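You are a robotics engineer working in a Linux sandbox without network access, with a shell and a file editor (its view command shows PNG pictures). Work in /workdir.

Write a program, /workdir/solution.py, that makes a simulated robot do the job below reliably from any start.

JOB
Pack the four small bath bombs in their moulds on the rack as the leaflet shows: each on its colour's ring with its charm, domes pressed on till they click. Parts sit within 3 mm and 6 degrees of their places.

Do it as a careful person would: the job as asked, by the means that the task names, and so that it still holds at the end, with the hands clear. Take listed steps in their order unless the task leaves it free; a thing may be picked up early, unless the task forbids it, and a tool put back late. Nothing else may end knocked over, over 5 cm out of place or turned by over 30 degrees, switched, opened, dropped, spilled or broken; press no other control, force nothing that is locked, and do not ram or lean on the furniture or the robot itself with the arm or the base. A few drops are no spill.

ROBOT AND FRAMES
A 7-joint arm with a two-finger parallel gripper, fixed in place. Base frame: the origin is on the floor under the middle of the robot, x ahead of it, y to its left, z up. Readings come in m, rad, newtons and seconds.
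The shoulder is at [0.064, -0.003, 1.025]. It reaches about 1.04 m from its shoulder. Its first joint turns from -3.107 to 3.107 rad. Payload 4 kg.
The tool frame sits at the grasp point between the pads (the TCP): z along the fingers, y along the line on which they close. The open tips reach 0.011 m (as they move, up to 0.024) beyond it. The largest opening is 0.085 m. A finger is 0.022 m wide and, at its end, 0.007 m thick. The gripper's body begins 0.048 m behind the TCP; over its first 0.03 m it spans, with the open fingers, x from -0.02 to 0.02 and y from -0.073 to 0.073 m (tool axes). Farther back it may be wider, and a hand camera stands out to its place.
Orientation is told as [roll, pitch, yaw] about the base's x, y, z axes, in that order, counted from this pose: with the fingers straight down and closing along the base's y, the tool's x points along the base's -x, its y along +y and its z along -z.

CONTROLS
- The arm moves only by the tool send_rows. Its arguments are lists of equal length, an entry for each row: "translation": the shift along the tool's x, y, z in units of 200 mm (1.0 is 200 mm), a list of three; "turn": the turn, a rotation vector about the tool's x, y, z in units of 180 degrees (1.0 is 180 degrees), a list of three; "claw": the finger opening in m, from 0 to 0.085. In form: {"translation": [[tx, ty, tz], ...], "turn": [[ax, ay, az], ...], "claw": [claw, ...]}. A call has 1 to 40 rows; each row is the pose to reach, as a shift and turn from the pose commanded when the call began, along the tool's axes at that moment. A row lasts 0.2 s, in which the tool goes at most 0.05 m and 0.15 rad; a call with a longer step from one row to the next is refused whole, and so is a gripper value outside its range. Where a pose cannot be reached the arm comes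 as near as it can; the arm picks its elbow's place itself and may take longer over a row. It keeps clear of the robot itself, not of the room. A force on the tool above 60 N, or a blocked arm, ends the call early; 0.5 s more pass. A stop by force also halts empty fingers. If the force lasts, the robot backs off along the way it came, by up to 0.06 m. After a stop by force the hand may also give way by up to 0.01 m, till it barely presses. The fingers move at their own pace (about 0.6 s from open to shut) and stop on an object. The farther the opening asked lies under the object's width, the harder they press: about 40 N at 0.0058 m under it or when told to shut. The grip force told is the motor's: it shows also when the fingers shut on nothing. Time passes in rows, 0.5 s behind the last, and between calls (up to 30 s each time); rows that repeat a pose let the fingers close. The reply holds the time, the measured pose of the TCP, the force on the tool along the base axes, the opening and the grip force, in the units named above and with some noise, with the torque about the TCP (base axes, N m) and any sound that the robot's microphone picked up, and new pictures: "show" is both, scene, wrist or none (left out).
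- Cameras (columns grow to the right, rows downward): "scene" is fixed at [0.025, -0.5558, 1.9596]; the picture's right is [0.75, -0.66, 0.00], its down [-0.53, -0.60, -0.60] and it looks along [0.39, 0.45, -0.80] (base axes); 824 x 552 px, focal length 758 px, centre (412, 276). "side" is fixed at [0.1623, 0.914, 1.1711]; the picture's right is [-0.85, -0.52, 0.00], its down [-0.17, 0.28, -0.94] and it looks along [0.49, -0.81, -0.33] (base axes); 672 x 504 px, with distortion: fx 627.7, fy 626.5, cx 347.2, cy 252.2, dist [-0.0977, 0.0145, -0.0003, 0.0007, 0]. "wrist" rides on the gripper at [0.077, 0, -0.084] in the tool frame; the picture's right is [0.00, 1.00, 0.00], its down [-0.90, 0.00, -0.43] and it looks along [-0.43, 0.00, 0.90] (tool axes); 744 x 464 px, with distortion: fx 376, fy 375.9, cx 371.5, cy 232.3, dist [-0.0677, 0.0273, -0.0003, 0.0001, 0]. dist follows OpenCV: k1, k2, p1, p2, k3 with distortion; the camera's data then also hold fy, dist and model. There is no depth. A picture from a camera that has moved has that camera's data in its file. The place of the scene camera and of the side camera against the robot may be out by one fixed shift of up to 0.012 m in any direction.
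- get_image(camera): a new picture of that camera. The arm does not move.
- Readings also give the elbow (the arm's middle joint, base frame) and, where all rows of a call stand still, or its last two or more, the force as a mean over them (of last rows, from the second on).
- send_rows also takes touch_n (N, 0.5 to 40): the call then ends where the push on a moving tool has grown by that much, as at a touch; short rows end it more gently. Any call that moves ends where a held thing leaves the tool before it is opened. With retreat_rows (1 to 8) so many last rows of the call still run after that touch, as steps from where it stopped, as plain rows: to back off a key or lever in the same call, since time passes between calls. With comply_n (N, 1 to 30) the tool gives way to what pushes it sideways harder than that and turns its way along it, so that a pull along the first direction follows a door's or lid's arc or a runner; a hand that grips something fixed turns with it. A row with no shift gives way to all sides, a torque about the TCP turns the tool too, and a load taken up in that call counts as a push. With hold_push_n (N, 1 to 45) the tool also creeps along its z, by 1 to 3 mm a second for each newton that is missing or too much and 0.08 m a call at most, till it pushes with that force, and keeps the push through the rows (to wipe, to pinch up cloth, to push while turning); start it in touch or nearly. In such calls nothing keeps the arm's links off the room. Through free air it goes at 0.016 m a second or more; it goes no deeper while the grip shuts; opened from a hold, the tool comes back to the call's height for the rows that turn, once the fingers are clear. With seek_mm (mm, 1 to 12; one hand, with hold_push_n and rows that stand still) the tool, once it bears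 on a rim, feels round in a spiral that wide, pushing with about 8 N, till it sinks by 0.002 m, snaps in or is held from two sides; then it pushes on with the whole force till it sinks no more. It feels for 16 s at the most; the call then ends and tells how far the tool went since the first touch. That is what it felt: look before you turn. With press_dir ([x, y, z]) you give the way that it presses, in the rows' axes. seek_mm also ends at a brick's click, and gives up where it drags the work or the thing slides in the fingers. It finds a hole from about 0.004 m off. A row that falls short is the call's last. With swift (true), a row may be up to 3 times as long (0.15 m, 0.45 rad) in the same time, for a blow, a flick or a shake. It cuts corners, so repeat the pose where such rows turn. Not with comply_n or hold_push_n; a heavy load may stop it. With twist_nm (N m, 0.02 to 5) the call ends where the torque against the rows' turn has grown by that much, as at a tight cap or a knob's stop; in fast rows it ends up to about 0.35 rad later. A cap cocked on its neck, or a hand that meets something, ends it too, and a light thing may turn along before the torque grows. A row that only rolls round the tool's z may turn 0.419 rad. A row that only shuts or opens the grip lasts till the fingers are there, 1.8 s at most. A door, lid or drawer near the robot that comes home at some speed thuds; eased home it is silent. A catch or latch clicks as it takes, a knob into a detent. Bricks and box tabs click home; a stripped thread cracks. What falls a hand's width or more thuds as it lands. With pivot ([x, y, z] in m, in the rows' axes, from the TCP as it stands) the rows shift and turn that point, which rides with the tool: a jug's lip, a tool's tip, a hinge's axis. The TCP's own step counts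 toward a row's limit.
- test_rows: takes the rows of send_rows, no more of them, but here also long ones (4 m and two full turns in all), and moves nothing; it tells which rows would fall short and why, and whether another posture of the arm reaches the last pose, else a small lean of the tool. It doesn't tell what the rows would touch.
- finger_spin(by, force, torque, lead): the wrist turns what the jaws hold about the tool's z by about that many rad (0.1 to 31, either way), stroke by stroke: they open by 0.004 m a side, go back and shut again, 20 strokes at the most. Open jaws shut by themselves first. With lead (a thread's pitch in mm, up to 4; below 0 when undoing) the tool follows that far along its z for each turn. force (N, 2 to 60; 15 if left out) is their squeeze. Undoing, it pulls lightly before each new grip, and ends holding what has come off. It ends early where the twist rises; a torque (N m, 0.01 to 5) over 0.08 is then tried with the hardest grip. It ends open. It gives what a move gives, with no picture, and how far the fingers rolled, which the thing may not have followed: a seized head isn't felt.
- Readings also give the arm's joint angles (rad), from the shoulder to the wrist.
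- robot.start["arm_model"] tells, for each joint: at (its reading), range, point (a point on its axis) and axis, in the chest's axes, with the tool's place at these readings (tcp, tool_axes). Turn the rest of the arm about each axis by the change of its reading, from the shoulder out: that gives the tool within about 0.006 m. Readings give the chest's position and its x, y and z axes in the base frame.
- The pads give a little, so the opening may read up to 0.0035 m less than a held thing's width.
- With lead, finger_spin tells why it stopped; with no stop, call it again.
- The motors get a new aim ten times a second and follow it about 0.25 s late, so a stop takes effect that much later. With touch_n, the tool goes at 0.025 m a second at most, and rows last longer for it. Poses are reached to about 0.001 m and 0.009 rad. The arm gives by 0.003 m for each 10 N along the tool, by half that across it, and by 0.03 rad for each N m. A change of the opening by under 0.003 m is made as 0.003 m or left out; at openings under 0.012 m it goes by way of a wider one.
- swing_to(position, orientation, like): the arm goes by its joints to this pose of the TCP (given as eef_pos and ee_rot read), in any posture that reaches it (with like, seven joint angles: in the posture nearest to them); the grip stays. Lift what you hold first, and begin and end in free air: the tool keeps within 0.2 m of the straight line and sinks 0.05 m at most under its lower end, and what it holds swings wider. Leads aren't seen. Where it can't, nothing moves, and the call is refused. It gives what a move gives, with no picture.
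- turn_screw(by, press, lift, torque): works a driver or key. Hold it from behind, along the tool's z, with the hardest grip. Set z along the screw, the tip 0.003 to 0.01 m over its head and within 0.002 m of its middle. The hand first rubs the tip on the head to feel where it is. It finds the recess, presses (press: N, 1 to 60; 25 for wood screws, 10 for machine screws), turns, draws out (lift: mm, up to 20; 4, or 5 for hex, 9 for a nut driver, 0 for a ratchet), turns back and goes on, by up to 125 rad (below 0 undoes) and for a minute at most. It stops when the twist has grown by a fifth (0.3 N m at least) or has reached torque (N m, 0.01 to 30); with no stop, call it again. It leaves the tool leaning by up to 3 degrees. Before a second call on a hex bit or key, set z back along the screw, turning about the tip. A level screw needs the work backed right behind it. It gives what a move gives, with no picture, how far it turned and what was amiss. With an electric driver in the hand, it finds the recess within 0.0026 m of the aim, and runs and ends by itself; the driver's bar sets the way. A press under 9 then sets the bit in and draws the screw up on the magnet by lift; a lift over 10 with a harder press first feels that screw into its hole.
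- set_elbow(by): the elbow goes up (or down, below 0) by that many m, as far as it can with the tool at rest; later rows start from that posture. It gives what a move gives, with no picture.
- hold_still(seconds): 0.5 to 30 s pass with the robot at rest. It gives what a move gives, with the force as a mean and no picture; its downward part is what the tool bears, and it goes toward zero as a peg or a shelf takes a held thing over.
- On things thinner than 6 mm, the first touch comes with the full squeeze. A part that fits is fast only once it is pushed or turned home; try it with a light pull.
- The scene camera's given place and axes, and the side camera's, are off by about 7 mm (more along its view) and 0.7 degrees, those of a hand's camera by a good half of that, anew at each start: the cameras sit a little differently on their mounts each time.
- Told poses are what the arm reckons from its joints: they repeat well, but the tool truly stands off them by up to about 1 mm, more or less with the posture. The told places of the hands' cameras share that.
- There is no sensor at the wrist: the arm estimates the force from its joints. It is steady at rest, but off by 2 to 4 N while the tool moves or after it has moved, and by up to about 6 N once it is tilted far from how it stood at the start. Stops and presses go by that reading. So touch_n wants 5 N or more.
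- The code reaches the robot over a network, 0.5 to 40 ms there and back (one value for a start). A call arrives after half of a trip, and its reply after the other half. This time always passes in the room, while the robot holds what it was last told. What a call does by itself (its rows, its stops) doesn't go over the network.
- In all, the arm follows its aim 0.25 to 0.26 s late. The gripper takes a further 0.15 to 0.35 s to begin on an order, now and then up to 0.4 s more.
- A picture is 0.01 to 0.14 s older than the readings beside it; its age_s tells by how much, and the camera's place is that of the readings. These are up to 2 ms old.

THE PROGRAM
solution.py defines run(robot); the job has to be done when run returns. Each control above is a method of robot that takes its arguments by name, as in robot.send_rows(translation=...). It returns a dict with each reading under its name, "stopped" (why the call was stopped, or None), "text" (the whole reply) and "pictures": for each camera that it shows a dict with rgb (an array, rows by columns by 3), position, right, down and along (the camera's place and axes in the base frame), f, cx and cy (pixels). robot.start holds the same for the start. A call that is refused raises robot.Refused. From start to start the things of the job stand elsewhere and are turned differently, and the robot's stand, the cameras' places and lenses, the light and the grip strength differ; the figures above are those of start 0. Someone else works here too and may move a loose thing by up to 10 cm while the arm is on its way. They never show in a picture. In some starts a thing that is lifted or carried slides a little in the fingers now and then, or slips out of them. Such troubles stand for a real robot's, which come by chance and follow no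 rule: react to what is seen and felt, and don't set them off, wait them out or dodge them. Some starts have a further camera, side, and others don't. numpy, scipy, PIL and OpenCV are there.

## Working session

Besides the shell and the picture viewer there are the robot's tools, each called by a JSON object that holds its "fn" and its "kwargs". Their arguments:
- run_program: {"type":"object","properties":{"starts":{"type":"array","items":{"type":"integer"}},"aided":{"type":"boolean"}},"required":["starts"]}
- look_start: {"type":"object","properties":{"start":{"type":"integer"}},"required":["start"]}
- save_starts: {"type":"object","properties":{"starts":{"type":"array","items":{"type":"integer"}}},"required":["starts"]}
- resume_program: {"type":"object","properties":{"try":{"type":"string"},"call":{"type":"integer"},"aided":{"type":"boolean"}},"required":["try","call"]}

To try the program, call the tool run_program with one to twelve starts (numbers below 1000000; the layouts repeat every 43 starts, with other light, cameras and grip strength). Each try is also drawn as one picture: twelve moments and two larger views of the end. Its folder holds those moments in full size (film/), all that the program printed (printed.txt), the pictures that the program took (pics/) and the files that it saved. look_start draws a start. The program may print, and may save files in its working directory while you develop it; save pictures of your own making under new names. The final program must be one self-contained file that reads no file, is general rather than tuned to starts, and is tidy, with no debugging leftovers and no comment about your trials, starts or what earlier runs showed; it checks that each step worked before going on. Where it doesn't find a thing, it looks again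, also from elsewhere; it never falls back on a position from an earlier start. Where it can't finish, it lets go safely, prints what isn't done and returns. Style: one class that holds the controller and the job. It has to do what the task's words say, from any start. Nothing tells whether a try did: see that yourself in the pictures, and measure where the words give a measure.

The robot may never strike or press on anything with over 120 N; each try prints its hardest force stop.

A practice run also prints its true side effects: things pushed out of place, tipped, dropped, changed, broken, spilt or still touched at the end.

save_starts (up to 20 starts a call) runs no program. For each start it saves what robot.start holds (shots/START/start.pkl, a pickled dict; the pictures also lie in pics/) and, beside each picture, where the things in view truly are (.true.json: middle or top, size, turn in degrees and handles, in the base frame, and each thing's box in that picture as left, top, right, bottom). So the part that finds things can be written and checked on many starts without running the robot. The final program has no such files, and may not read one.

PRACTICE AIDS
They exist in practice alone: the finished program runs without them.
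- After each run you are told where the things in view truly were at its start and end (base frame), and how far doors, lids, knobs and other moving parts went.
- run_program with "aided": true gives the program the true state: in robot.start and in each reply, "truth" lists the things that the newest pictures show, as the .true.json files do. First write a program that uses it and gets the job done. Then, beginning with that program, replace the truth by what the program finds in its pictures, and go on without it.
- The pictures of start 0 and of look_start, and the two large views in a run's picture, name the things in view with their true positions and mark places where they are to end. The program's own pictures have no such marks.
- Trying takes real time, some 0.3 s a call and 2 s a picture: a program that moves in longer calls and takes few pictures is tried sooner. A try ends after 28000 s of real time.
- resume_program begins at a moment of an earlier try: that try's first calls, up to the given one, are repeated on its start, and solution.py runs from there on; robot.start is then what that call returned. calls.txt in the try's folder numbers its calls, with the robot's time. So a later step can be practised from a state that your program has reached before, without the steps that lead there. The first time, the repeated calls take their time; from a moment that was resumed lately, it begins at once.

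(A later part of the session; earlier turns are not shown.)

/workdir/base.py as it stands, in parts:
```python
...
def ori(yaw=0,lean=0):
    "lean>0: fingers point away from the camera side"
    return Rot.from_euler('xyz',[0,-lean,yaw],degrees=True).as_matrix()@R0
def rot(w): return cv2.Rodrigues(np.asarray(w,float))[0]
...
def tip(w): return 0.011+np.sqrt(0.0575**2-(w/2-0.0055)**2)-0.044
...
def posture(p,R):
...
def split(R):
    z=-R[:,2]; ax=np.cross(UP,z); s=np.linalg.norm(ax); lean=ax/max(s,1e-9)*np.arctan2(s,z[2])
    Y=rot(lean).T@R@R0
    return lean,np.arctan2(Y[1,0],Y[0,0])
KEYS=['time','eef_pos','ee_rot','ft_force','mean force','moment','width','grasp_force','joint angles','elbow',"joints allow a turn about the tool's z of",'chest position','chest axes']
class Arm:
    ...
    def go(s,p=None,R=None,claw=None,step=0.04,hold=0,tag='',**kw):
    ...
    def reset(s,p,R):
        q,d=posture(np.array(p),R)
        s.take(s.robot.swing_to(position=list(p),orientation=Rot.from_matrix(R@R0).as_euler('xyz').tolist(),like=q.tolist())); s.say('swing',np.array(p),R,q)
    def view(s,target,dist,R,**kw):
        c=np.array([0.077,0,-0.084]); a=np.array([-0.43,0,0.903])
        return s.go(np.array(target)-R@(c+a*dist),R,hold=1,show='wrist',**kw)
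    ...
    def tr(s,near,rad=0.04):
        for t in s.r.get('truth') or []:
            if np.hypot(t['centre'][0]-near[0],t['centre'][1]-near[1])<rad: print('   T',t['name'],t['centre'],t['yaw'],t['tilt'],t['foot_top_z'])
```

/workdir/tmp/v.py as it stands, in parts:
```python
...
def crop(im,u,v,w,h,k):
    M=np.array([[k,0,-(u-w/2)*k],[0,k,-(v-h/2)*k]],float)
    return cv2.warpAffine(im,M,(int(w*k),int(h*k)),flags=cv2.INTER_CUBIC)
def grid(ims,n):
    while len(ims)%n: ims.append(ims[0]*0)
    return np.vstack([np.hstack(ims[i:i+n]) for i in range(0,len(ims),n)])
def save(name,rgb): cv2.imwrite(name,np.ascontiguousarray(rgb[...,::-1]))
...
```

```bash
cd /workdir; head -75 runs/008_start38/printed.txt | grep -v "T mould cup .0.663, -0.007, 0.765" | cut -c1-230; python3 -c "
import sys; sys.path.insert(0,'tmp')
from v import *
L=pickle.load(open('runs/008_start38/log.pkl','rb')); C=[r['pictures']['wrist'] for r in L]
print(len(C))
ims=[crop(c['rgb'],372,320,320,280,1.5) for c in C[:14]+C[15:17]+C[-3:]]+[crop(C[-1]['rgb'],372,232,160,140,3)]
save('tmp/a.png',grid(ims,4))
"
```

```text
swing [ 0.55 -0.1   0.95] err [ 0.2 -1.1  0.3] 0.2 [2.2, 1.8, 1.8] 0.0853 0.0 t 14.9 dq 0.0 
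 [ 0.619 -0.21   0.82 ] err [ 0.8  0.4 -0.4] 0.1 [1.5, -0.9, 0.9] 0.072 0.0 t 16.5 dq 0.0 
 [ 0.619  -0.21    0.7727] err [0.2 0.3 0.5] 0.1 [1.5, -0.4, 1.6] 0.0725 0.0 t 17.6 dq 0.0 
grip cup [ 0.6192 -0.2097  0.7732] err [-0.6 -0.1  0.2] 0.3 [0.5, -1.2, 1.8] 0.0552 17.5 t 19.4 dq 0.0 
lift [ 0.619 -0.21   0.82 ] err [ 0.5 -0.  -0.7] 0.1 [2.3, 1.0, -1.1] 0.0552 16.9 t 20.4 dq 0.0 
 [ 0.6624 -0.0076  0.82  ] err [ 0.   0.  -0.1] 0.2 [1.5, -0.7, 1.2] 0.0552 17.5 t 22.1 dq 0.0 
 [ 0.6624 -0.0076  0.792 ] err [-0.6 -0.4  0.3] 0.1 [2.7, -0.8, 2.3] 0.0552 17.3 t 23.0 dq 0.0 
 [ 0.6624 -0.0076  0.792 ] err [-0.1  0.5  0.2] 0.1 [2.4, -1.8, 1.8] 0.0552 17.0 t 24.0 dq 0.0 
touch [ 0.6624 -0.0076  0.765 ] err [ 0.4  0.5 15.3] 0.0 [2.8, -0.3, 2.7] 0.0552 17.3 t 25.5 dq 0.0 ["stopped in row 1: the force on the tool changed by as much as was asked; the commanded pose now lies on the row's line, as far a
 [ 0.6628 -0.0071  0.7803] err [0. 0. 0.] 0.0 [3.2, -0.4, 2.2] 0.0699 0.1 t 27.0 dq 0.0 
 [ 0.6624 -0.0076  0.84  ] err [-0.3 -0.4  0.1] 0.0 [1.3, 1.7, 2.1] 0.0695 0.0 t 28.0 dq 0.0 
 [0.647 0.122 0.84 ] err [ 0.2 -0.2 -0.1] 0.3 [-0.2, -1.4, 1.6] 0.0601 0.2 t 29.3 dq 0.1 
 [0.647  0.122  0.7858] err [-0.1  0.8 -0.9] 0.2 [1.8, 2.1, 1.7] 0.0596 0.0 t 30.5 dq 0.1 
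grip ball [0.6469 0.1228 0.7849] err [-0.   0.1  1.2] 0.1 [1.1, 2.4, 3.4] 0.0451 17.8 t 32.4 dq 0.1 
lift [0.647 0.122 0.85 ] err [-0.3 -0.7 -0.9] 0.2 [3.1, 1.5, -1.0] 0.0451 17.3 t 33.4 dq 0.1 
 [ 0.6624 -0.0076  0.85  ] err [ 0.3  0.5 -0.1] 0.2 [1.4, 0.2, 0.1] 0.0451 17.2 t 34.7 dq 0.1 
 [ 0.6624 -0.0076  0.82  ] err [ 0.2 -0.8  0.8] 0.1 [0.3, 1.0, 0.6] 0.0451 16.5 t 35.6 dq 0.1 
   T small green bath ball [0.663, -0.008, 0.802] -89.0 1 [0.778, 0.825]
touch [ 0.6624 -0.0076  0.785 ] err [ 0.8  0.  16.2] 0.0 [1.3, -0.6, 0.6] 0.0451 17.4 t 37.5 dq 0.1 ["stopped in row 1: the force on the tool changed by as much as was asked; the commanded pose now lies on the row's line, as far a
   T small green bath ball [0.663, -0.007, 0.782] -89.0 1 [0.759, 0.806]
 [ 0.6632 -0.0076  0.8012] err [0. 0. 0.] 0.0 [1.9, -0.9, -0.1] 0.0605 0.0 t 39.1 dq 0.1 
 [ 0.6624 -0.0076  0.86  ] err [-1.   0.   0.1] 0.0 [1.6, 0.9, -0.1] 0.0605 0.0 t 40.0 dq 0.1 
   T small green bath ball [0.663, -0.007, 0.782] -89.0 0 [0.759, 0.805]
 [0.5768 0.3343 0.85  ] err [-1.1 -0.3 -0.7] 0.4 [0.8, -0.2, -0.2] 0.0403 0.1 t 42.4 dq 0.2 
 [0.5768 0.3343 0.7806] err [ 0.2 -0.   0.2] 0.4 [0.6, 1.0, 1.5] 0.0403 0.0 t 43.5 dq 0.2 
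grip star [0.577  0.3343 0.7807] err [ 0.  -0.1  0.1] 0.0 [0.9, 1.2, 1.3] 0.0256 21.7 t 45.3 dq 0.2 
lift [0.5768 0.3343 0.85  ] err [ 0.5  0.3 -0.3] 0.1 [1.3, 0.9, 1.6] 0.0256 21.6 t 46.2 dq 0.2 
 [ 0.6624 -0.0076  0.86  ] err [0.2 0.2 0.3] 0.3 [0.9, 0.5, -0.1] 0.0256 21.8 t 48.6 dq 0.3 
 [ 0.6624 -0.0076  0.842 ] err [ 0.  -0.1 -0.1] 0.3 [0.5, 0.5, 2.1] 0.0256 22.3 t 49.5 dq 0.3 
 [ 0.6624 -0.0076  0.842 ] err [ 0.2 -0.  -0.1] 0.0 [-0.3, -0.1, 3.3] 0.0256 21.5 t 50.5 dq 0.3 
   T small green bath ball [0.663, -0.007, 0.782] -89.0 0 [0.759, 0.805]
   T orange star charm [0.663, -0.007, 0.817] -90.0 1 [0.809, 0.825]
touch [ 0.6624 -0.0076  0.81  ] err [ 1.5  0.1 20.9] 0.0 [1.1, 0.0, 1.2] 0.0252 21.3 t 52.1 dq 0.3 ["stopped in row 1: the force on the tool changed by as much as was asked; the commanded pose now lies on the row's line, as far al
   T small green bath ball [0.663, -0.007, 0.782] -89.0 0 [0.759, 0.805]
   T orange star charm [0.664, -0.007, 0.806] -90.0 3 [0.797, 0.815]
touch [ 0.6639 -0.0076  0.8209] err [1.2 0.2 9.3] 0.6 [-0.6, 1.5, 15.1] 0.0252 22.0 t 53.1 dq 0.3 
   T small green bath ball [0.664, -0.007, 0.782] -89.0 2 [0.758, 0.806]
   T orange star charm [0.666, -0.007, 0.806] -90.0 2 [0.797, 0.814]
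 [ 0.6651 -0.0074  0.8302] err [ 0.1  0.2 -0.7] 0.1 [1.1, 0.8, 2.5] 0.0403 0.0 t 55.1 dq 0.3 
 [ 0.6624 -0.0076  0.88  ] err [-2.1  0.2 -8.8] 0.6 [1.3, 0.7, 0.7] 0.0403 0.0 t 56.0 dq 0.4 
   T small green bath ball [0.663, -0.007, 0.782] -89.0 0 [0.759, 0.805]
   T orange star charm [0.665, -0.007, 0.806] -89.0 0 [0.798, 0.814]
 [ 0.705 -0.21   0.88 ] err [ 0.2  0.1 -0.1] 0.2 [2.1, -0.2, -0.2] 0.0739 0.0 t 57.7 dq 0.2 
 [ 0.705  -0.21    0.7725] err [ 0.3 -0.5  0.1] 0.2 [0.2, 0.9, 3.3] 0.0739 0.0 t 59.2 dq 0.2 
grip dome [ 0.7053 -0.2105  0.7726] err [ 0.1 -0.   0.3] 0.2 [0.2, 0.9, 3.3] 0.0571 10.0 t 61.2 dq 0.2 
lift [ 0.705 -0.21   0.86 ] err [ 0.2  0.1 -0.4] 0.2 [0.4, 0.6, 1.1] 0.0571 9.9 t 62.3 dq 0.2 
 [ 0.6624 -0.0076  0.86  ] err [ 0.5 -0.8  0.1] 0.4 [0.6, 0.7, 1.2] 0.0571 10.2 t 64.1 dq 0.2 
 [ 0.6624 -0.0076  0.815 ] err [-0.5  0.5 -1.5] 0.2 [0.3, -0.5, 0.9] 0.0571 10.0 t 65.2 dq 0.2 
 [ 0.6624 -0.0076  0.815 ] err [0.8 0.3 0.7] 0.1 [0.5, 0.4, 0.9] 0.0571 10.5 t 66.2 dq 0.2 
   T small green bath ball [0.663, -0.007, 0.782] -89.0 0 [0.759, 0.805]
   T orange star charm [0.665, -0.007, 0.806] -89.0 0 [0.798, 0.814]
   T mould dome [0.663, -0.007, 0.812] -90.0 0 [0.787, 0.838]
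touch [ 0.6624 -0.0076  0.79  ] err [ 0.2 -0.1 11.9] 0.2 [1.6, 0.1, 3.3] 0.0571 10.5 t 67.6 dq 0.2 ["stopped in row 1: the force on the tool changed by as much as was asked; the commanded pose now lies on the row's line, as far al
   T mould cup [0.662, -0.006, 0.765] -90.0 0 [0.751, 0.779]
   T small green bath ball [0.663, -0.007, 0.782] -89.0 0 [0.759, 0.805]
   T orange star charm [0.665, -0.007, 0.806] -89.0 0 [0.798, 0.814]
   T mould dome [0.662, -0.007, 0.798] -90.0 0 [0.773, 0.824]
push [ 0.6626 -0.0078  0.8004] err [ 0.3 -0.   1.4] 0.1 [1.4, 0.1, 5.4] 0.0571 10.9 t 68.8 dq 0.2 
   T mould cup [0.663, -0.006, 0.765] -90.0 0 [0.751, 0.779]
   T small green bath ball [0.663, -0.007, 0.782] -89.0 0 [0.759, 0.805]
   T orange star charm [0.665, -0.007, 0.806] -89.0 0 [0.798, 0.814]
   T mould dome [0.662, -0.007, 0.798] -90.0 0 [0.773, 0.824]
push [ 0.6629 -0.0078  0.8003] err [0.6 0.1 1.6] 0.0 [1.3, 0.2, 6.8] 0.0571 10.9 t 69.9 dq 0.2 
   T mould cup [0.663, -0.006, 0.765] -90.0 0 [0.751, 0.779]
   T small green bath ball [0.663, -0.007, 0.782] -89.0 0 [0.759, 0.805]
27
```

View /workdir/tmp/a.png

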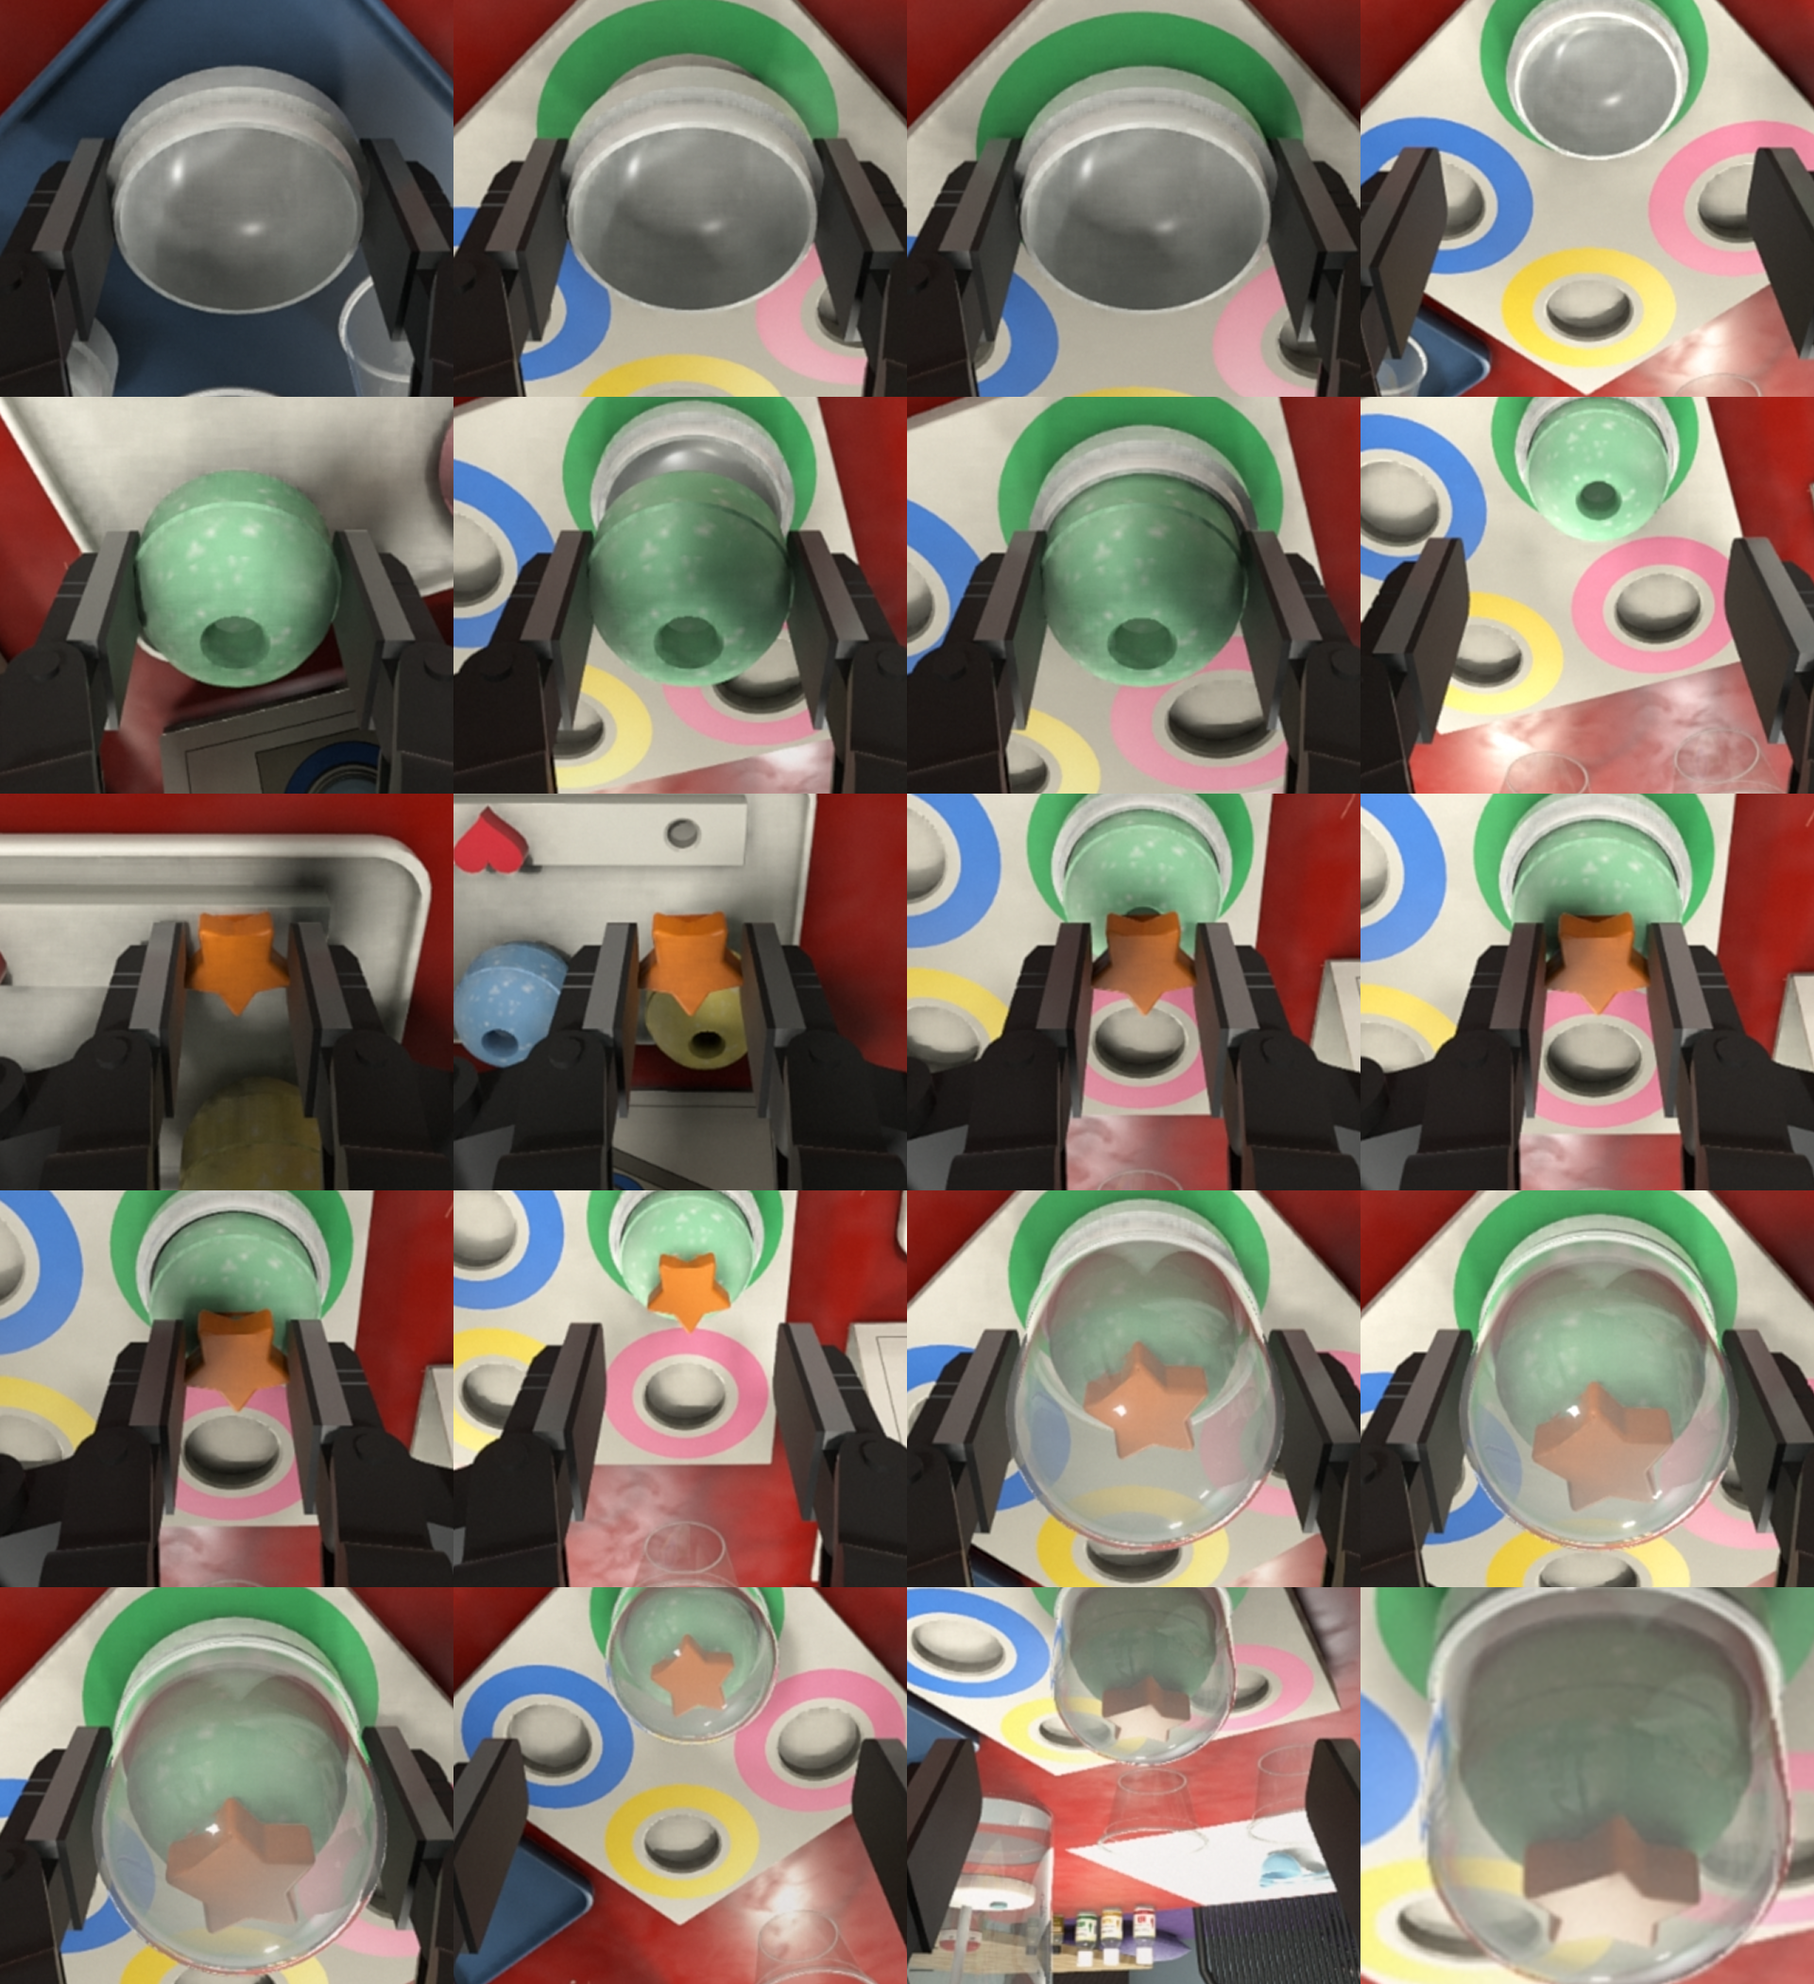

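```bash
cd /workdir; grep -n -i -E "stopped|sound|click" runs/008_start38/printed.txt | cut -c120-700; sed -n 76,84p runs/008_start38/printed.txt
```

```text
1: the force on the tool changed by as much as was asked; the commanded pose now lies on the row's line, as far along as the tool got"]
 1: the force on the tool changed by as much as was asked; the commanded pose now lies on the row's line, as far along as the tool got"]
1: the force on the tool changed by as much as was asked; the commanded pose now lies on the row's line, as far along as the tool got"]
1: the force on the tool changed by as much as was asked; the commanded pose now lies on the row's line, as far along as the tool got"]
   T orange star charm [0.665, -0.007, 0.806] -89.0 0 [0.798, 0.814]
   T mould dome [0.663, -0.007, 0.798] -90.0 0 [0.773, 0.824]
push [ 0.6635 -0.0077  0.8004] err [0.1 0.1 1.4] 0.1 [1.4, -0.5, 8.1] 0.0571 11.1 t 71.1 dq 0.2 
   T mould cup [0.663, -0.006, 0.765] -90.0 0 [0.751, 0.779]
   T small green bath ball [0.663, -0.007, 0.782] -89.0 0 [0.759, 0.805]
   T orange star charm [0.665, -0.007, 0.806] -89.0 0 [0.798, 0.814]
   T mould dome [0.663, -0.007, 0.798] -90.0 0 [0.773, 0.824]
push [ 0.6636 -0.0076  0.8003] err [ 0.2 -0.   1.1] 0.2 [1.7, 0.2, 10.2] 0.0571 11.1 t 72.2 dq 0.2 
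   T mould cup [0.663, -0.006, 0.765] -90.0 0 [0.751, 0.779]
```

```bash
cd /workdir
cat base.py > solution.py; cat >> solution.py <<'E'
def run(robot):
    a=Arm(robot)
    ring=np.array([.70475,-.05127,0])+rot([0,0,-1.58548])@[-.043,-.043,0]
    def at(p,z): return np.array([p[0],p[1],z])
    R=ori(-45)
    a.go(at(ring,.88),R,claw=0,hold=3)
    a.go(at(ring,.855),hold=1)
    a.go(at(ring,.84),touch_n=6,tag='touch',show='wrist'); a.tr(ring)
    for k in range(9):
        a.go(a.p-[0,0,.0015],hold=2,tag='push',show='wrist'); 
        print([t['foot_top_z'] for t in a.r['truth'] if 'dome' in t['name'] and t['centre'][2]>.78],a.p)
    print(a.r['text'])
    a.go(at(ring,.88),hold=1,show='wrist'); a.tr(ring)
    a.view(at(ring,.79),.17,ori(-30,30),claw=.085); a.tr(ring)
    a.save()
E
```

```text
(no output)
```

{"fn": "resume_program", "kwargs": {"try": "008_start38", "call": 50, "aided": true}}

```text
start 38: the program ran to its end; ended at 100 s after 14 calls; force stops 0; side effects: none; picture: runs/009_start38/film.png
truly, at the start (base frame, m): mould rack middle [0.705, -0.051, 0.749], turned -91.0 degrees; mould cup middle [0.619, -0.21, 0.758], turned -90.0 degrees; small pink bath ball middle [0.645, 0.196, 0.767], turned -89.0 degrees; red heart charm middle [0.578, 0.266, 0.756], turned -89.0 degrees; mould cup middle [0.619, -0.297, 0.758], turned -90.0 degrees; small yellow bath ball middle [0.643, 0.344, 0.767], turned -89.0 degrees; purple flower charm middle [0.579, 0.198, 0.756], turned -89.0 degrees; mould cup middle [0.619, -0.384, 0.758], turned -90.0 degrees; small green bath ball middle [0.647, 0.122, 0.767], turned -89.0 degrees; orange star charm middle [0.578, 0.334, 0.756], turned -89.0 degrees; mould cup middle [0.619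, -0.471, 0.758], turned -90.0 degrees; small blue bath ball middle [0.644, 0.27, 0.767], turned -89.0 degrees; teal fish charm middle [0.58, 0.129, 0.756], turned -89.0 degrees; mould dome middle [0.705, -0.21, 0.769], turned -90.0 degrees; mould dome middle [0.705, -0.297, 0.769], turned -90.0 degrees; mould dome middle [0.705, -0.384, 0.769], turned -90.0 degrees
truly, at the end (base frame, m): mould rack middle [0.705, -0.051, 0.749], turned -91.0 degrees; mould cup middle [0.664, -0.007, 0.765], turned -89.0 degrees; small pink bath ball middle [0.645, 0.196, 0.767], turned -89.0 degrees; red heart charm middle [0.578, 0.266, 0.756], turned -89.0 degrees; mould cup middle [0.619, -0.297, 0.758], turned -90.0 degrees; small yellow bath ball middle [0.643, 0.344, 0.767], turned -89.0 degrees; purple flower charm middle [0.579, 0.198, 0.756], turned -89.0 degrees; mould cup middle [0.619, -0.384, 0.758], turned -90.0 degrees; small green bath ball middle [0.664, -0.007, 0.782], turned -88.0 degrees; orange star charm middle [0.666, -0.007, 0.806], turned -89.0 degrees; mould cup middle [0.619, -0.471, 0.758], turned -90.0 degrees; small blue bath ball middle [0.644, 0.27, 0.767], turned -89.0 degrees; teal fish charm middle [0.58, 0.13, 0.756], turned -89.0 degrees; mould dome middle [0.664, -0.007, 0.799], turned -91.0 degrees; mould dome middle [0.705, -0.297, 0.769], turned -90.0 degrees; mould dome middle [0.705, -0.384, 0.769], turned -90.0 degrees
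 [1.6, -0.2, 3.3] 0.0 27.4 t 87.6 dq 0.2 
[[0.773, 0.824]] [ 0.66300013 -0.00809623  0.8477126 ]
push [ 0.663  -0.0081  0.8462] err [-0.   0.4  1.4] 0.1 [1.3, -0.6, 4.7] 0.0 28.2 t 88.7 dq 0.2 
[[0.773, 0.824]] [ 0.66299953 -0.00768525  0.84763088]
push [ 0.663  -0.0077  0.8461] err [ 0.5 -0.   1.5] 0.1 [1.2, -0.9, 7.7] 0.0 27.9 t 89.9 dq 0.2 
[[0.773, 0.824]] [ 0.66351118 -0.00770674  0.84764189]
push [ 0.6635 -0.0077  0.8461] err [ 0.1 -0.3  1.4] 0.1 [0.1, -0.5, 9.3] 0.0 27.9 t 91.0 dq 0.2 
[[0.773, 0.824]] [ 0.66360562 -0.00796786  0.84753268]
push [ 0.6636 -0.008   0.846 ] err [-0.   0.1  1.5] 0.1 [0.2, -0.7, 10.4] 0.0 28.2 t 92.2 dq 0.2 
[[0.773, 0.824]] [ 0.66359001 -0.00785715  0.84753393]
push [ 0.6636 -0.0079  0.846 ] err [0.5 0.2 1.5] 0.0 [-0.6, -0.9, 13.4] 0.0 27.4 t 93.3 dq 0.2 
[[0.773, 0.824]] [ 0.66406581 -0.00769912  0.84749737]
push [ 0.6641 -0.0077  0.846 ] err [ 0.2 -0.1  1.5] 0.0 [-1.0, -0.8, 14.7] 0.0 27.7 t 94.5 dq 0.2 
[[0.773, 0.824]] [ 0.66424699 -0.00783176  0.84746893]
push [ 0.6642 -0.0078  0.846 ] err [0.5 0.2 1.1] 0.2 [-1.3, -0.7, 17.0] 0.0 28.5 t 95.6 dq 0.2 
[[0.772, 0.824]] [ 0.66472577 -0.00764787  0.84707179]
push [ 0.6647 -0.0076  0.8456] err [ 0.3 -0.1  1.4] 0.1 [-1.3, -0.3, 18.6] 0.0 27.9 t 96.8 dq 0.2 
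[[0.771, 0.824]] [ 0.66500114 -0.00775022  0.84696517]
time: 96.8
eef_pos: [0.6649, -0.0071, 0.847]
ee_rot: [0.009, -0.009, -0.789]
ft_force: [-1.3, -0.3, 18.6]
mean force: [-1.27, -0.25, 18.57]
moment: [0.21, 0.16, 0.01]
width: 0.0
grasp_force: 27.9
joint angles: [-0.126, 0.883, -0.236, 1.162, 0.204, 1.107, 2.238]
elbow: [0.3811, -0.0459, 1.2931]
joints allow a turn about the tool's z of: [5.934, -1.222]
chest position: [-0.0006, 0.0003, 1.0249]
chest axes: [[1.0, 0.0, 0.0004], [0.0, 1.0, 0.0], [-0.0004, 0.0, 1.0]]
 [ 0.6624 -0.0076  0.88  ] err [ -1.7  -0.  -13.2] 0.5 [1.2, 0.4, 1.2] 0.0 31.2 t 97.8 dq 0.2 
   T mould cup [0.664, -0.007, 0.765] -89.0 0 [0.751, 0.779]
   T small green bath ball [0.664, -0.007, 0.782] -88.0 0 [0.759, 0.805]
   T orange star charm [0.666, -0.007, 0.806] -89.0 0 [0.798, 0.814]
   T mould dome [0.664, -0.007, 0.799] -91.0 0 [0.773, 0.824]
 [0.6352 0.008  0.8521] err [-0.3  0.1  0. ] 0.2 [1.8, -0.1, 1.9] 0.0853 0.0 t 99.7 dq 0.2 
   T mould cup [0.664, -0.007, 0.765] -89.0 0 [0.751, 0.779]
   T small green bath ball [0.664, -0.007, 0.782] -88.0 0 [0.759, 0.805]
   T orange star charm [0.666, -0.007, 0.806] -89.0 0 [0.798, 0.814]
   T mould dome [0.664, -0.007, 0.799] -91.0 0 [0.773, 0.824]
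```

```bash
cd /workdir; cat base.py > solution.py; cat >> solution.py <<'E'
def run(robot):
    a=Arm(robot)
    ring=np.array([.70475,-.05127,0])+rot([0,0,-1.58548])@[-.043,-.043,0]
    def at(p,z): return np.array([p[0],p[1],z])
    R=ori(-45)
    a.go(at(ring,.88),R,claw=0,hold=3)
    a.go(at(ring,.855),hold=1)
    a.go(at(ring,.84),touch_n=6,tag='touch',show='wrist'); a.tr(ring)
    for k in range(7):
        a.go(at(ring,a.p[2]-.004),R,hold=2,tag='push',show='wrist'); 
        print([(t['foot_top_z'],t['tilt']) for t in a.r['truth'] if 'dome' in t['name'] and t['centre'][2]>.78],a.p)
    a.go(at(ring,.90),hold=1,show='wrist'); a.tr(ring)
    a.view(at(ring,.79),.17,ori(-30,30),claw=.085); a.tr(ring)
    a.save()
E
```

```text
(no output)
```

{"fn": "resume_program", "kwargs": {"try": "008_start38", "call": 50, "aided": true}}

```text
start 38: the program ran to its end; ended at 98 s after 12 calls; force stops 0; side effects: none; picture: runs/010_start38/film.png
truly, at the start (base frame, m): mould rack middle [0.705, -0.051, 0.749], turned -91.0 degrees; mould cup middle [0.619, -0.21, 0.758], turned -90.0 degrees; small pink bath ball middle [0.645, 0.196, 0.767], turned -89.0 degrees; red heart charm middle [0.578, 0.266, 0.756], turned -89.0 degrees; mould cup middle [0.619, -0.297, 0.758], turned -90.0 degrees; small yellow bath ball middle [0.643, 0.344, 0.767], turned -89.0 degrees; purple flower charm middle [0.579, 0.198, 0.756], turned -89.0 degrees; mould cup middle [0.619, -0.384, 0.758], turned -90.0 degrees; small green bath ball middle [0.647, 0.122, 0.767], turned -89.0 degrees; orange star charm middle [0.578, 0.334, 0.756], turned -89.0 degrees; mould cup middle [0.619, -0.471, 0.758], turned -90.0 degrees; small blue bath ball middle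 [0.644, 0.27, 0.767], turned -89.0 degrees; teal fish charm middle [0.58, 0.129, 0.756], turned -89.0 degrees; mould dome middle [0.705, -0.21, 0.769], turned -90.0 degrees; mould dome middle [0.705, -0.297, 0.769], turned -90.0 degrees; mould dome middle [0.705, -0.384, 0.769], turned -90.0 degrees
truly, at the end (base frame, m): mould rack middle [0.705, -0.051, 0.749], turned -91.0 degrees; mould cup middle [0.663, -0.007, 0.765], turned -89.0 degrees; small pink bath ball middle [0.645, 0.196, 0.767], turned -89.0 degrees; red heart charm middle [0.578, 0.266, 0.756], turned -89.0 degrees; mould cup middle [0.619, -0.297, 0.758], turned -90.0 degrees; small yellow bath ball middle [0.643, 0.344, 0.767], turned -89.0 degrees; purple flower charm middle [0.579, 0.198, 0.756], turned -89.0 degrees; mould cup middle [0.619, -0.384, 0.758], turned -90.0 degrees; small green bath ball middle [0.662, -0.007, 0.782], turned -89.0 degrees; orange star charm middle [0.664, -0.007, 0.806], turned -89.0 degrees; mould cup middle [0.619, -0.471, 0.758], turned -90.0 degrees; small blue bath ball middle [0.644, 0.27, 0.767], turned -89.0 degrees; teal fish charm middle [0.58, 0.13, 0.756], turned -89.0 degrees; mould dome middle [0.663, -0.007, 0.797], turned -90.0 degrees; mould dome middle [0.705, -0.297, 0.769], turned -90.0 degrees; mould dome middle [0.705, -0.384, 0.769], turned -90.0 degrees
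rr [ 0.1 -0.4 -0.6] 0.5 [-1.4, 1.4, 0.2] 0.0 30.6 t 84.3 dq 0.2 
 [ 0.6624 -0.0076  0.855 ] err [-0.5  0.7  0.4] 0.0 [1.5, 0.2, 0.6] 0.0 30.5 t 85.2 dq 0.2 
touch [ 0.6624 -0.0076  0.84  ] err [0.2 0.4 7.8] 0.0 [0.9, -1.0, 1.8] 0.0 27.9 t 86.5 dq 0.2 ["stopped in row 1: the force on the tool changed by as much as was asked; the commanded pose now lies on the row's line, as far along as the tool got"]
   T mould cup [0.663, -0.007, 0.765] -90.0 0 [0.751, 0.779]
   T small green bath ball [0.663, -0.007, 0.782] -89.0 0 [0.759, 0.805]
   T orange star charm [0.665, -0.007, 0.806] -89.0 0 [0.798, 0.814]
   T mould dome [0.664, -0.007, 0.798] -90.0 0 [0.773, 0.824]
push [ 0.6624 -0.0076  0.8438] err [0.5 0.1 3.9] 0.2 [0.9, 0.0, 5.6] 0.0 27.4 t 87.6 dq 0.2 
[([0.773, 0.824], 0)] [ 0.66284952 -0.00755137  0.84767199]
push [ 0.6624 -0.0076  0.8437] err [ 1.2 -0.1  3.8] 0.3 [-0.6, 0.1, 11.9] 0.0 27.6 t 88.8 dq 0.2 
[([0.773, 0.824], 1)] [ 0.6635471  -0.00771636  0.84742909]
push [ 0.6624 -0.0076  0.8434] err [0.7 0.3 3.8] 0.5 [0.5, -1.0, 17.8] 0.0 27.9 t 89.9 dq 0.2 
[([0.773, 0.823], 0)] [ 0.66311896 -0.0073893   0.84723138]
push [ 0.6624 -0.0076  0.8432] err [ 0.6 -0.2  3.2] 0.3 [0.0, 0.3, 19.9] 0.0 27.7 t 91.1 dq 0.2 ['heard: snap']
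[([0.772, 0.822], 0)] [ 0.66295192 -0.00782027  0.84641865]
push [ 0.6624 -0.0076  0.8424] err [ 0.6 -0.   3.9] 0.2 [-0.9, -0.3, 27.5] 0.0 27.6 t 92.2 dq 0.2 
[([0.772, 0.822], 0)] [ 0.66302123 -0.00764503  0.84631717]
push [ 0.6624 -0.0076  0.8423] err [ 0.7 -0.4  4. ] 0.4 [-1.8, 0.1, 33.3] 0.0 28.1 t 93.4 dq 0.2 
[([0.772, 0.823], 0)] [ 0.66309567 -0.00801889  0.84627778]
push [ 0.6624 -0.0076  0.8423] err [ 0.9 -0.2  4. ] 0.1 [-2.2, 0.2, 37.8] 0.0 28.3 t 94.5 dq 0.2 
[([0.772, 0.823], 0)] [ 0.66328266 -0.00783619  0.84623582]
 [ 0.6624 -0.0076  0.9   ] err [ -4.7   0.3 -25.9] 1.3 [-0.3, 0.3, 0.3] 0.0 30.4 t 95.7 dq 0.2 
   T mould cup [0.663, -0.007, 0.765] -89.0 0 [0.751, 0.779]
   T small green bath ball [0.662, -0.007, 0.782] -89.0 0 [0.759, 0.805]
   T orange star charm [0.664, -0.007, 0.806] -89.0 0 [0.798, 0.814]
   T mould dome [0.663, -0.007, 0.797] -90.0 0 [0.772, 0.823]
 [0.6352 0.008  0.8521] err [ 0.4  0.6 -0.3] 0.2 [2.7, -1.3, 2.3] 0.0853 0.0 t 97.6 dq 0.2 
   T mould cup [0.663, -0.007, 0.765] -89.0 0 [0.751, 0.779]
   T small green bath ball [0.662, -0.007, 0.782] -89.0 0 [0.759, 0.805]
   T orange star charm [0.664, -0.007, 0.806] -89.0 0 [0.798, 0.814]
   T mould dome [0.663, -0.007, 0.797] -90.0 0 [0.772, 0.823]
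```

```bash
cd /workdir
cat base.py > solution.py; cat >> solution.py <<'E'
def run(robot):
    a=Arm(robot); say=a.say
    def quiet(tag,p,R,q=None):
        extra=[l[:200] for l in a.r['text'].split('\n') if l.split(':')[0] not in KEYS and 'changed by as much' not in l]
        if extra or np.linalg.norm(a.p-p)>.003 and tag!='touch': print('  !',tag,np.round(a.p,3),a.r['width'],extra)
    a.say=quiet
    T={}
    def at(p,z): return np.array([p[0],p[1],z])
    def things(name): return [t for t in a.r['truth'] if name in t['name']]
    def near(name,p): 
        L=things(name)
        return min(L,key=lambda t:np.linalg.norm(np.array(t['centre'][:2])-p[:2])) if L else None
    a.reset([0.52,0.05,1.0],ori(-30))
    a.go(hold=1,show='both')
    S=list(a.r['truth'])
    def pose(p,l): return ori(np.degrees(np.arctan2(p[1],p[0]-.06))-30,l)
    def rings():
        k=things('rack')[0]; return {n:np.array(k['centre'])+rot([0,0,np.radians(k['yaw'])])@[x*.043,y*.043,0] for n,x,y in [('yellow',1,1),('pink',-1,1),('blue',1,-1),('green',-1,-1)]}
    RG=rings(); k0=things('rack')[0]['centre']
    def job(name,p,col,w,dz,zc):
        nonlocal RG,k0
        l=next(l for l in range(0,40,4) if all(posture(at(x,.86),pose(x,l))[1]<.715 for x in (p,RG[col])))
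        for k in range(3):
            a.go(at(p,.86),pose(p,l),claw=w+.016,hold=1,show='wrist')
            t=near(name,p)
            if t is None: print(name,'not seen'); return
            d=np.array(t['centre'])-p; p=np.array(t['centre'])
            if np.linalg.norm(d)<.003: break
            print(name,'MOVED seen at hover',np.round(d,3),t['tilt'],'t',a.r['time'])
        if t['tilt']>5: print(name,'tilted',t); return
        g=p+[0,0,dz]-pose(p,l)[:,2]*tip(w)
        a.go(g,hold=1,show='wrist',tag='down'); t=near(name,p)
        if np.linalg.norm(np.array(t['centre'])-p)>.003: print(name,'MOVED seen at grasp',t['centre'],p); a.go(at(p,.86)); return
        a.go(claw=w-.005,hold=3); off=a.R.T@(p-a.p); w0=a.r['width']
        a.go(at(a.p,.87),tag='lift')
        if not a.r['stopped']: a.go(at(RG[col]-pose(RG[col],l)@off,.87),pose(RG[col],l),hold=1,tag='carry',show='wrist')
        if a.r['stopped'] or a.r['width']<w0-.003:
            print(name,'LOST',a.r['width'],a.r['grasp_force'],np.round(a.p,3),'from',p); a.go(hold=5,show='both'); print('   ',[(t['centre'],t['tilt']) for t in things(name)]); return
        t=min(things(name),key=lambda t:np.linalg.norm(np.array(t['centre'])-a.p)); o2=a.R.T@(t['centre']-a.p)
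        if np.linalg.norm(o2-off)>.0015 or t['tilt']>2: print(name,'SLID',np.round((o2-off)*1000,1),t['tilt'],w0,a.r['width'])
        if things('rack') and np.linalg.norm(np.array(things('rack')[0]['centre'])-k0)>.002:
            print('RACK MOVED',k0,things('rack')[0]['centre']); RG=rings(); k0=things('rack')[0]['centre']
        g=at(RG[col],zc)-pose(RG[col],l)@o2
        a.go(g+[0,0,.014],pose(RG[col],l),hold=1,tag='pre')
        a.go(g-[0,0,.004],touch_n=7,tag='touch')
        a.go(claw=w+.014,hold=2,tag='open'); a.go(at(a.p,.87),hold=1,show='wrist',tag='up')
        t=near(name,RG[col])
        if t is None or np.linalg.norm(t['centre']-at(RG[col],zc))>.003 or t['tilt']>3: print(name,'BAD',t and (np.round(t['centre']-at(RG[col],zc),3),t['tilt']))
    cols=sorted(RG,key=lambda n:-RG[n][0])
    for col,t in zip(cols,[t for t in S if 'cup' in t['name']]): job('cup',np.array(t['centre']),col,.057,-.004,.765)
    for col in cols: job(col,np.array([t for t in S if col in t['name']][0]['centre']),col,.046,-.0025,.782)
    for col,n in zip(cols,[dict(yellow='flower',pink='heart',blue='fish',green='star')[c] for c in cols]):
        t=[t for t in S if n in t['name']]
        if t and t[0]['tilt']==0: job(n,np.array(t[0]['centre']),col,.025 if n!='fish' else .019,.001,.806)
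    for col,t in zip(cols,[t for t in S if 'dome' in t['name']]): job('dome',np.array(t['centre']),col,.058,-.012,.799)
    a.save()
E
```

```text
(no output)
```

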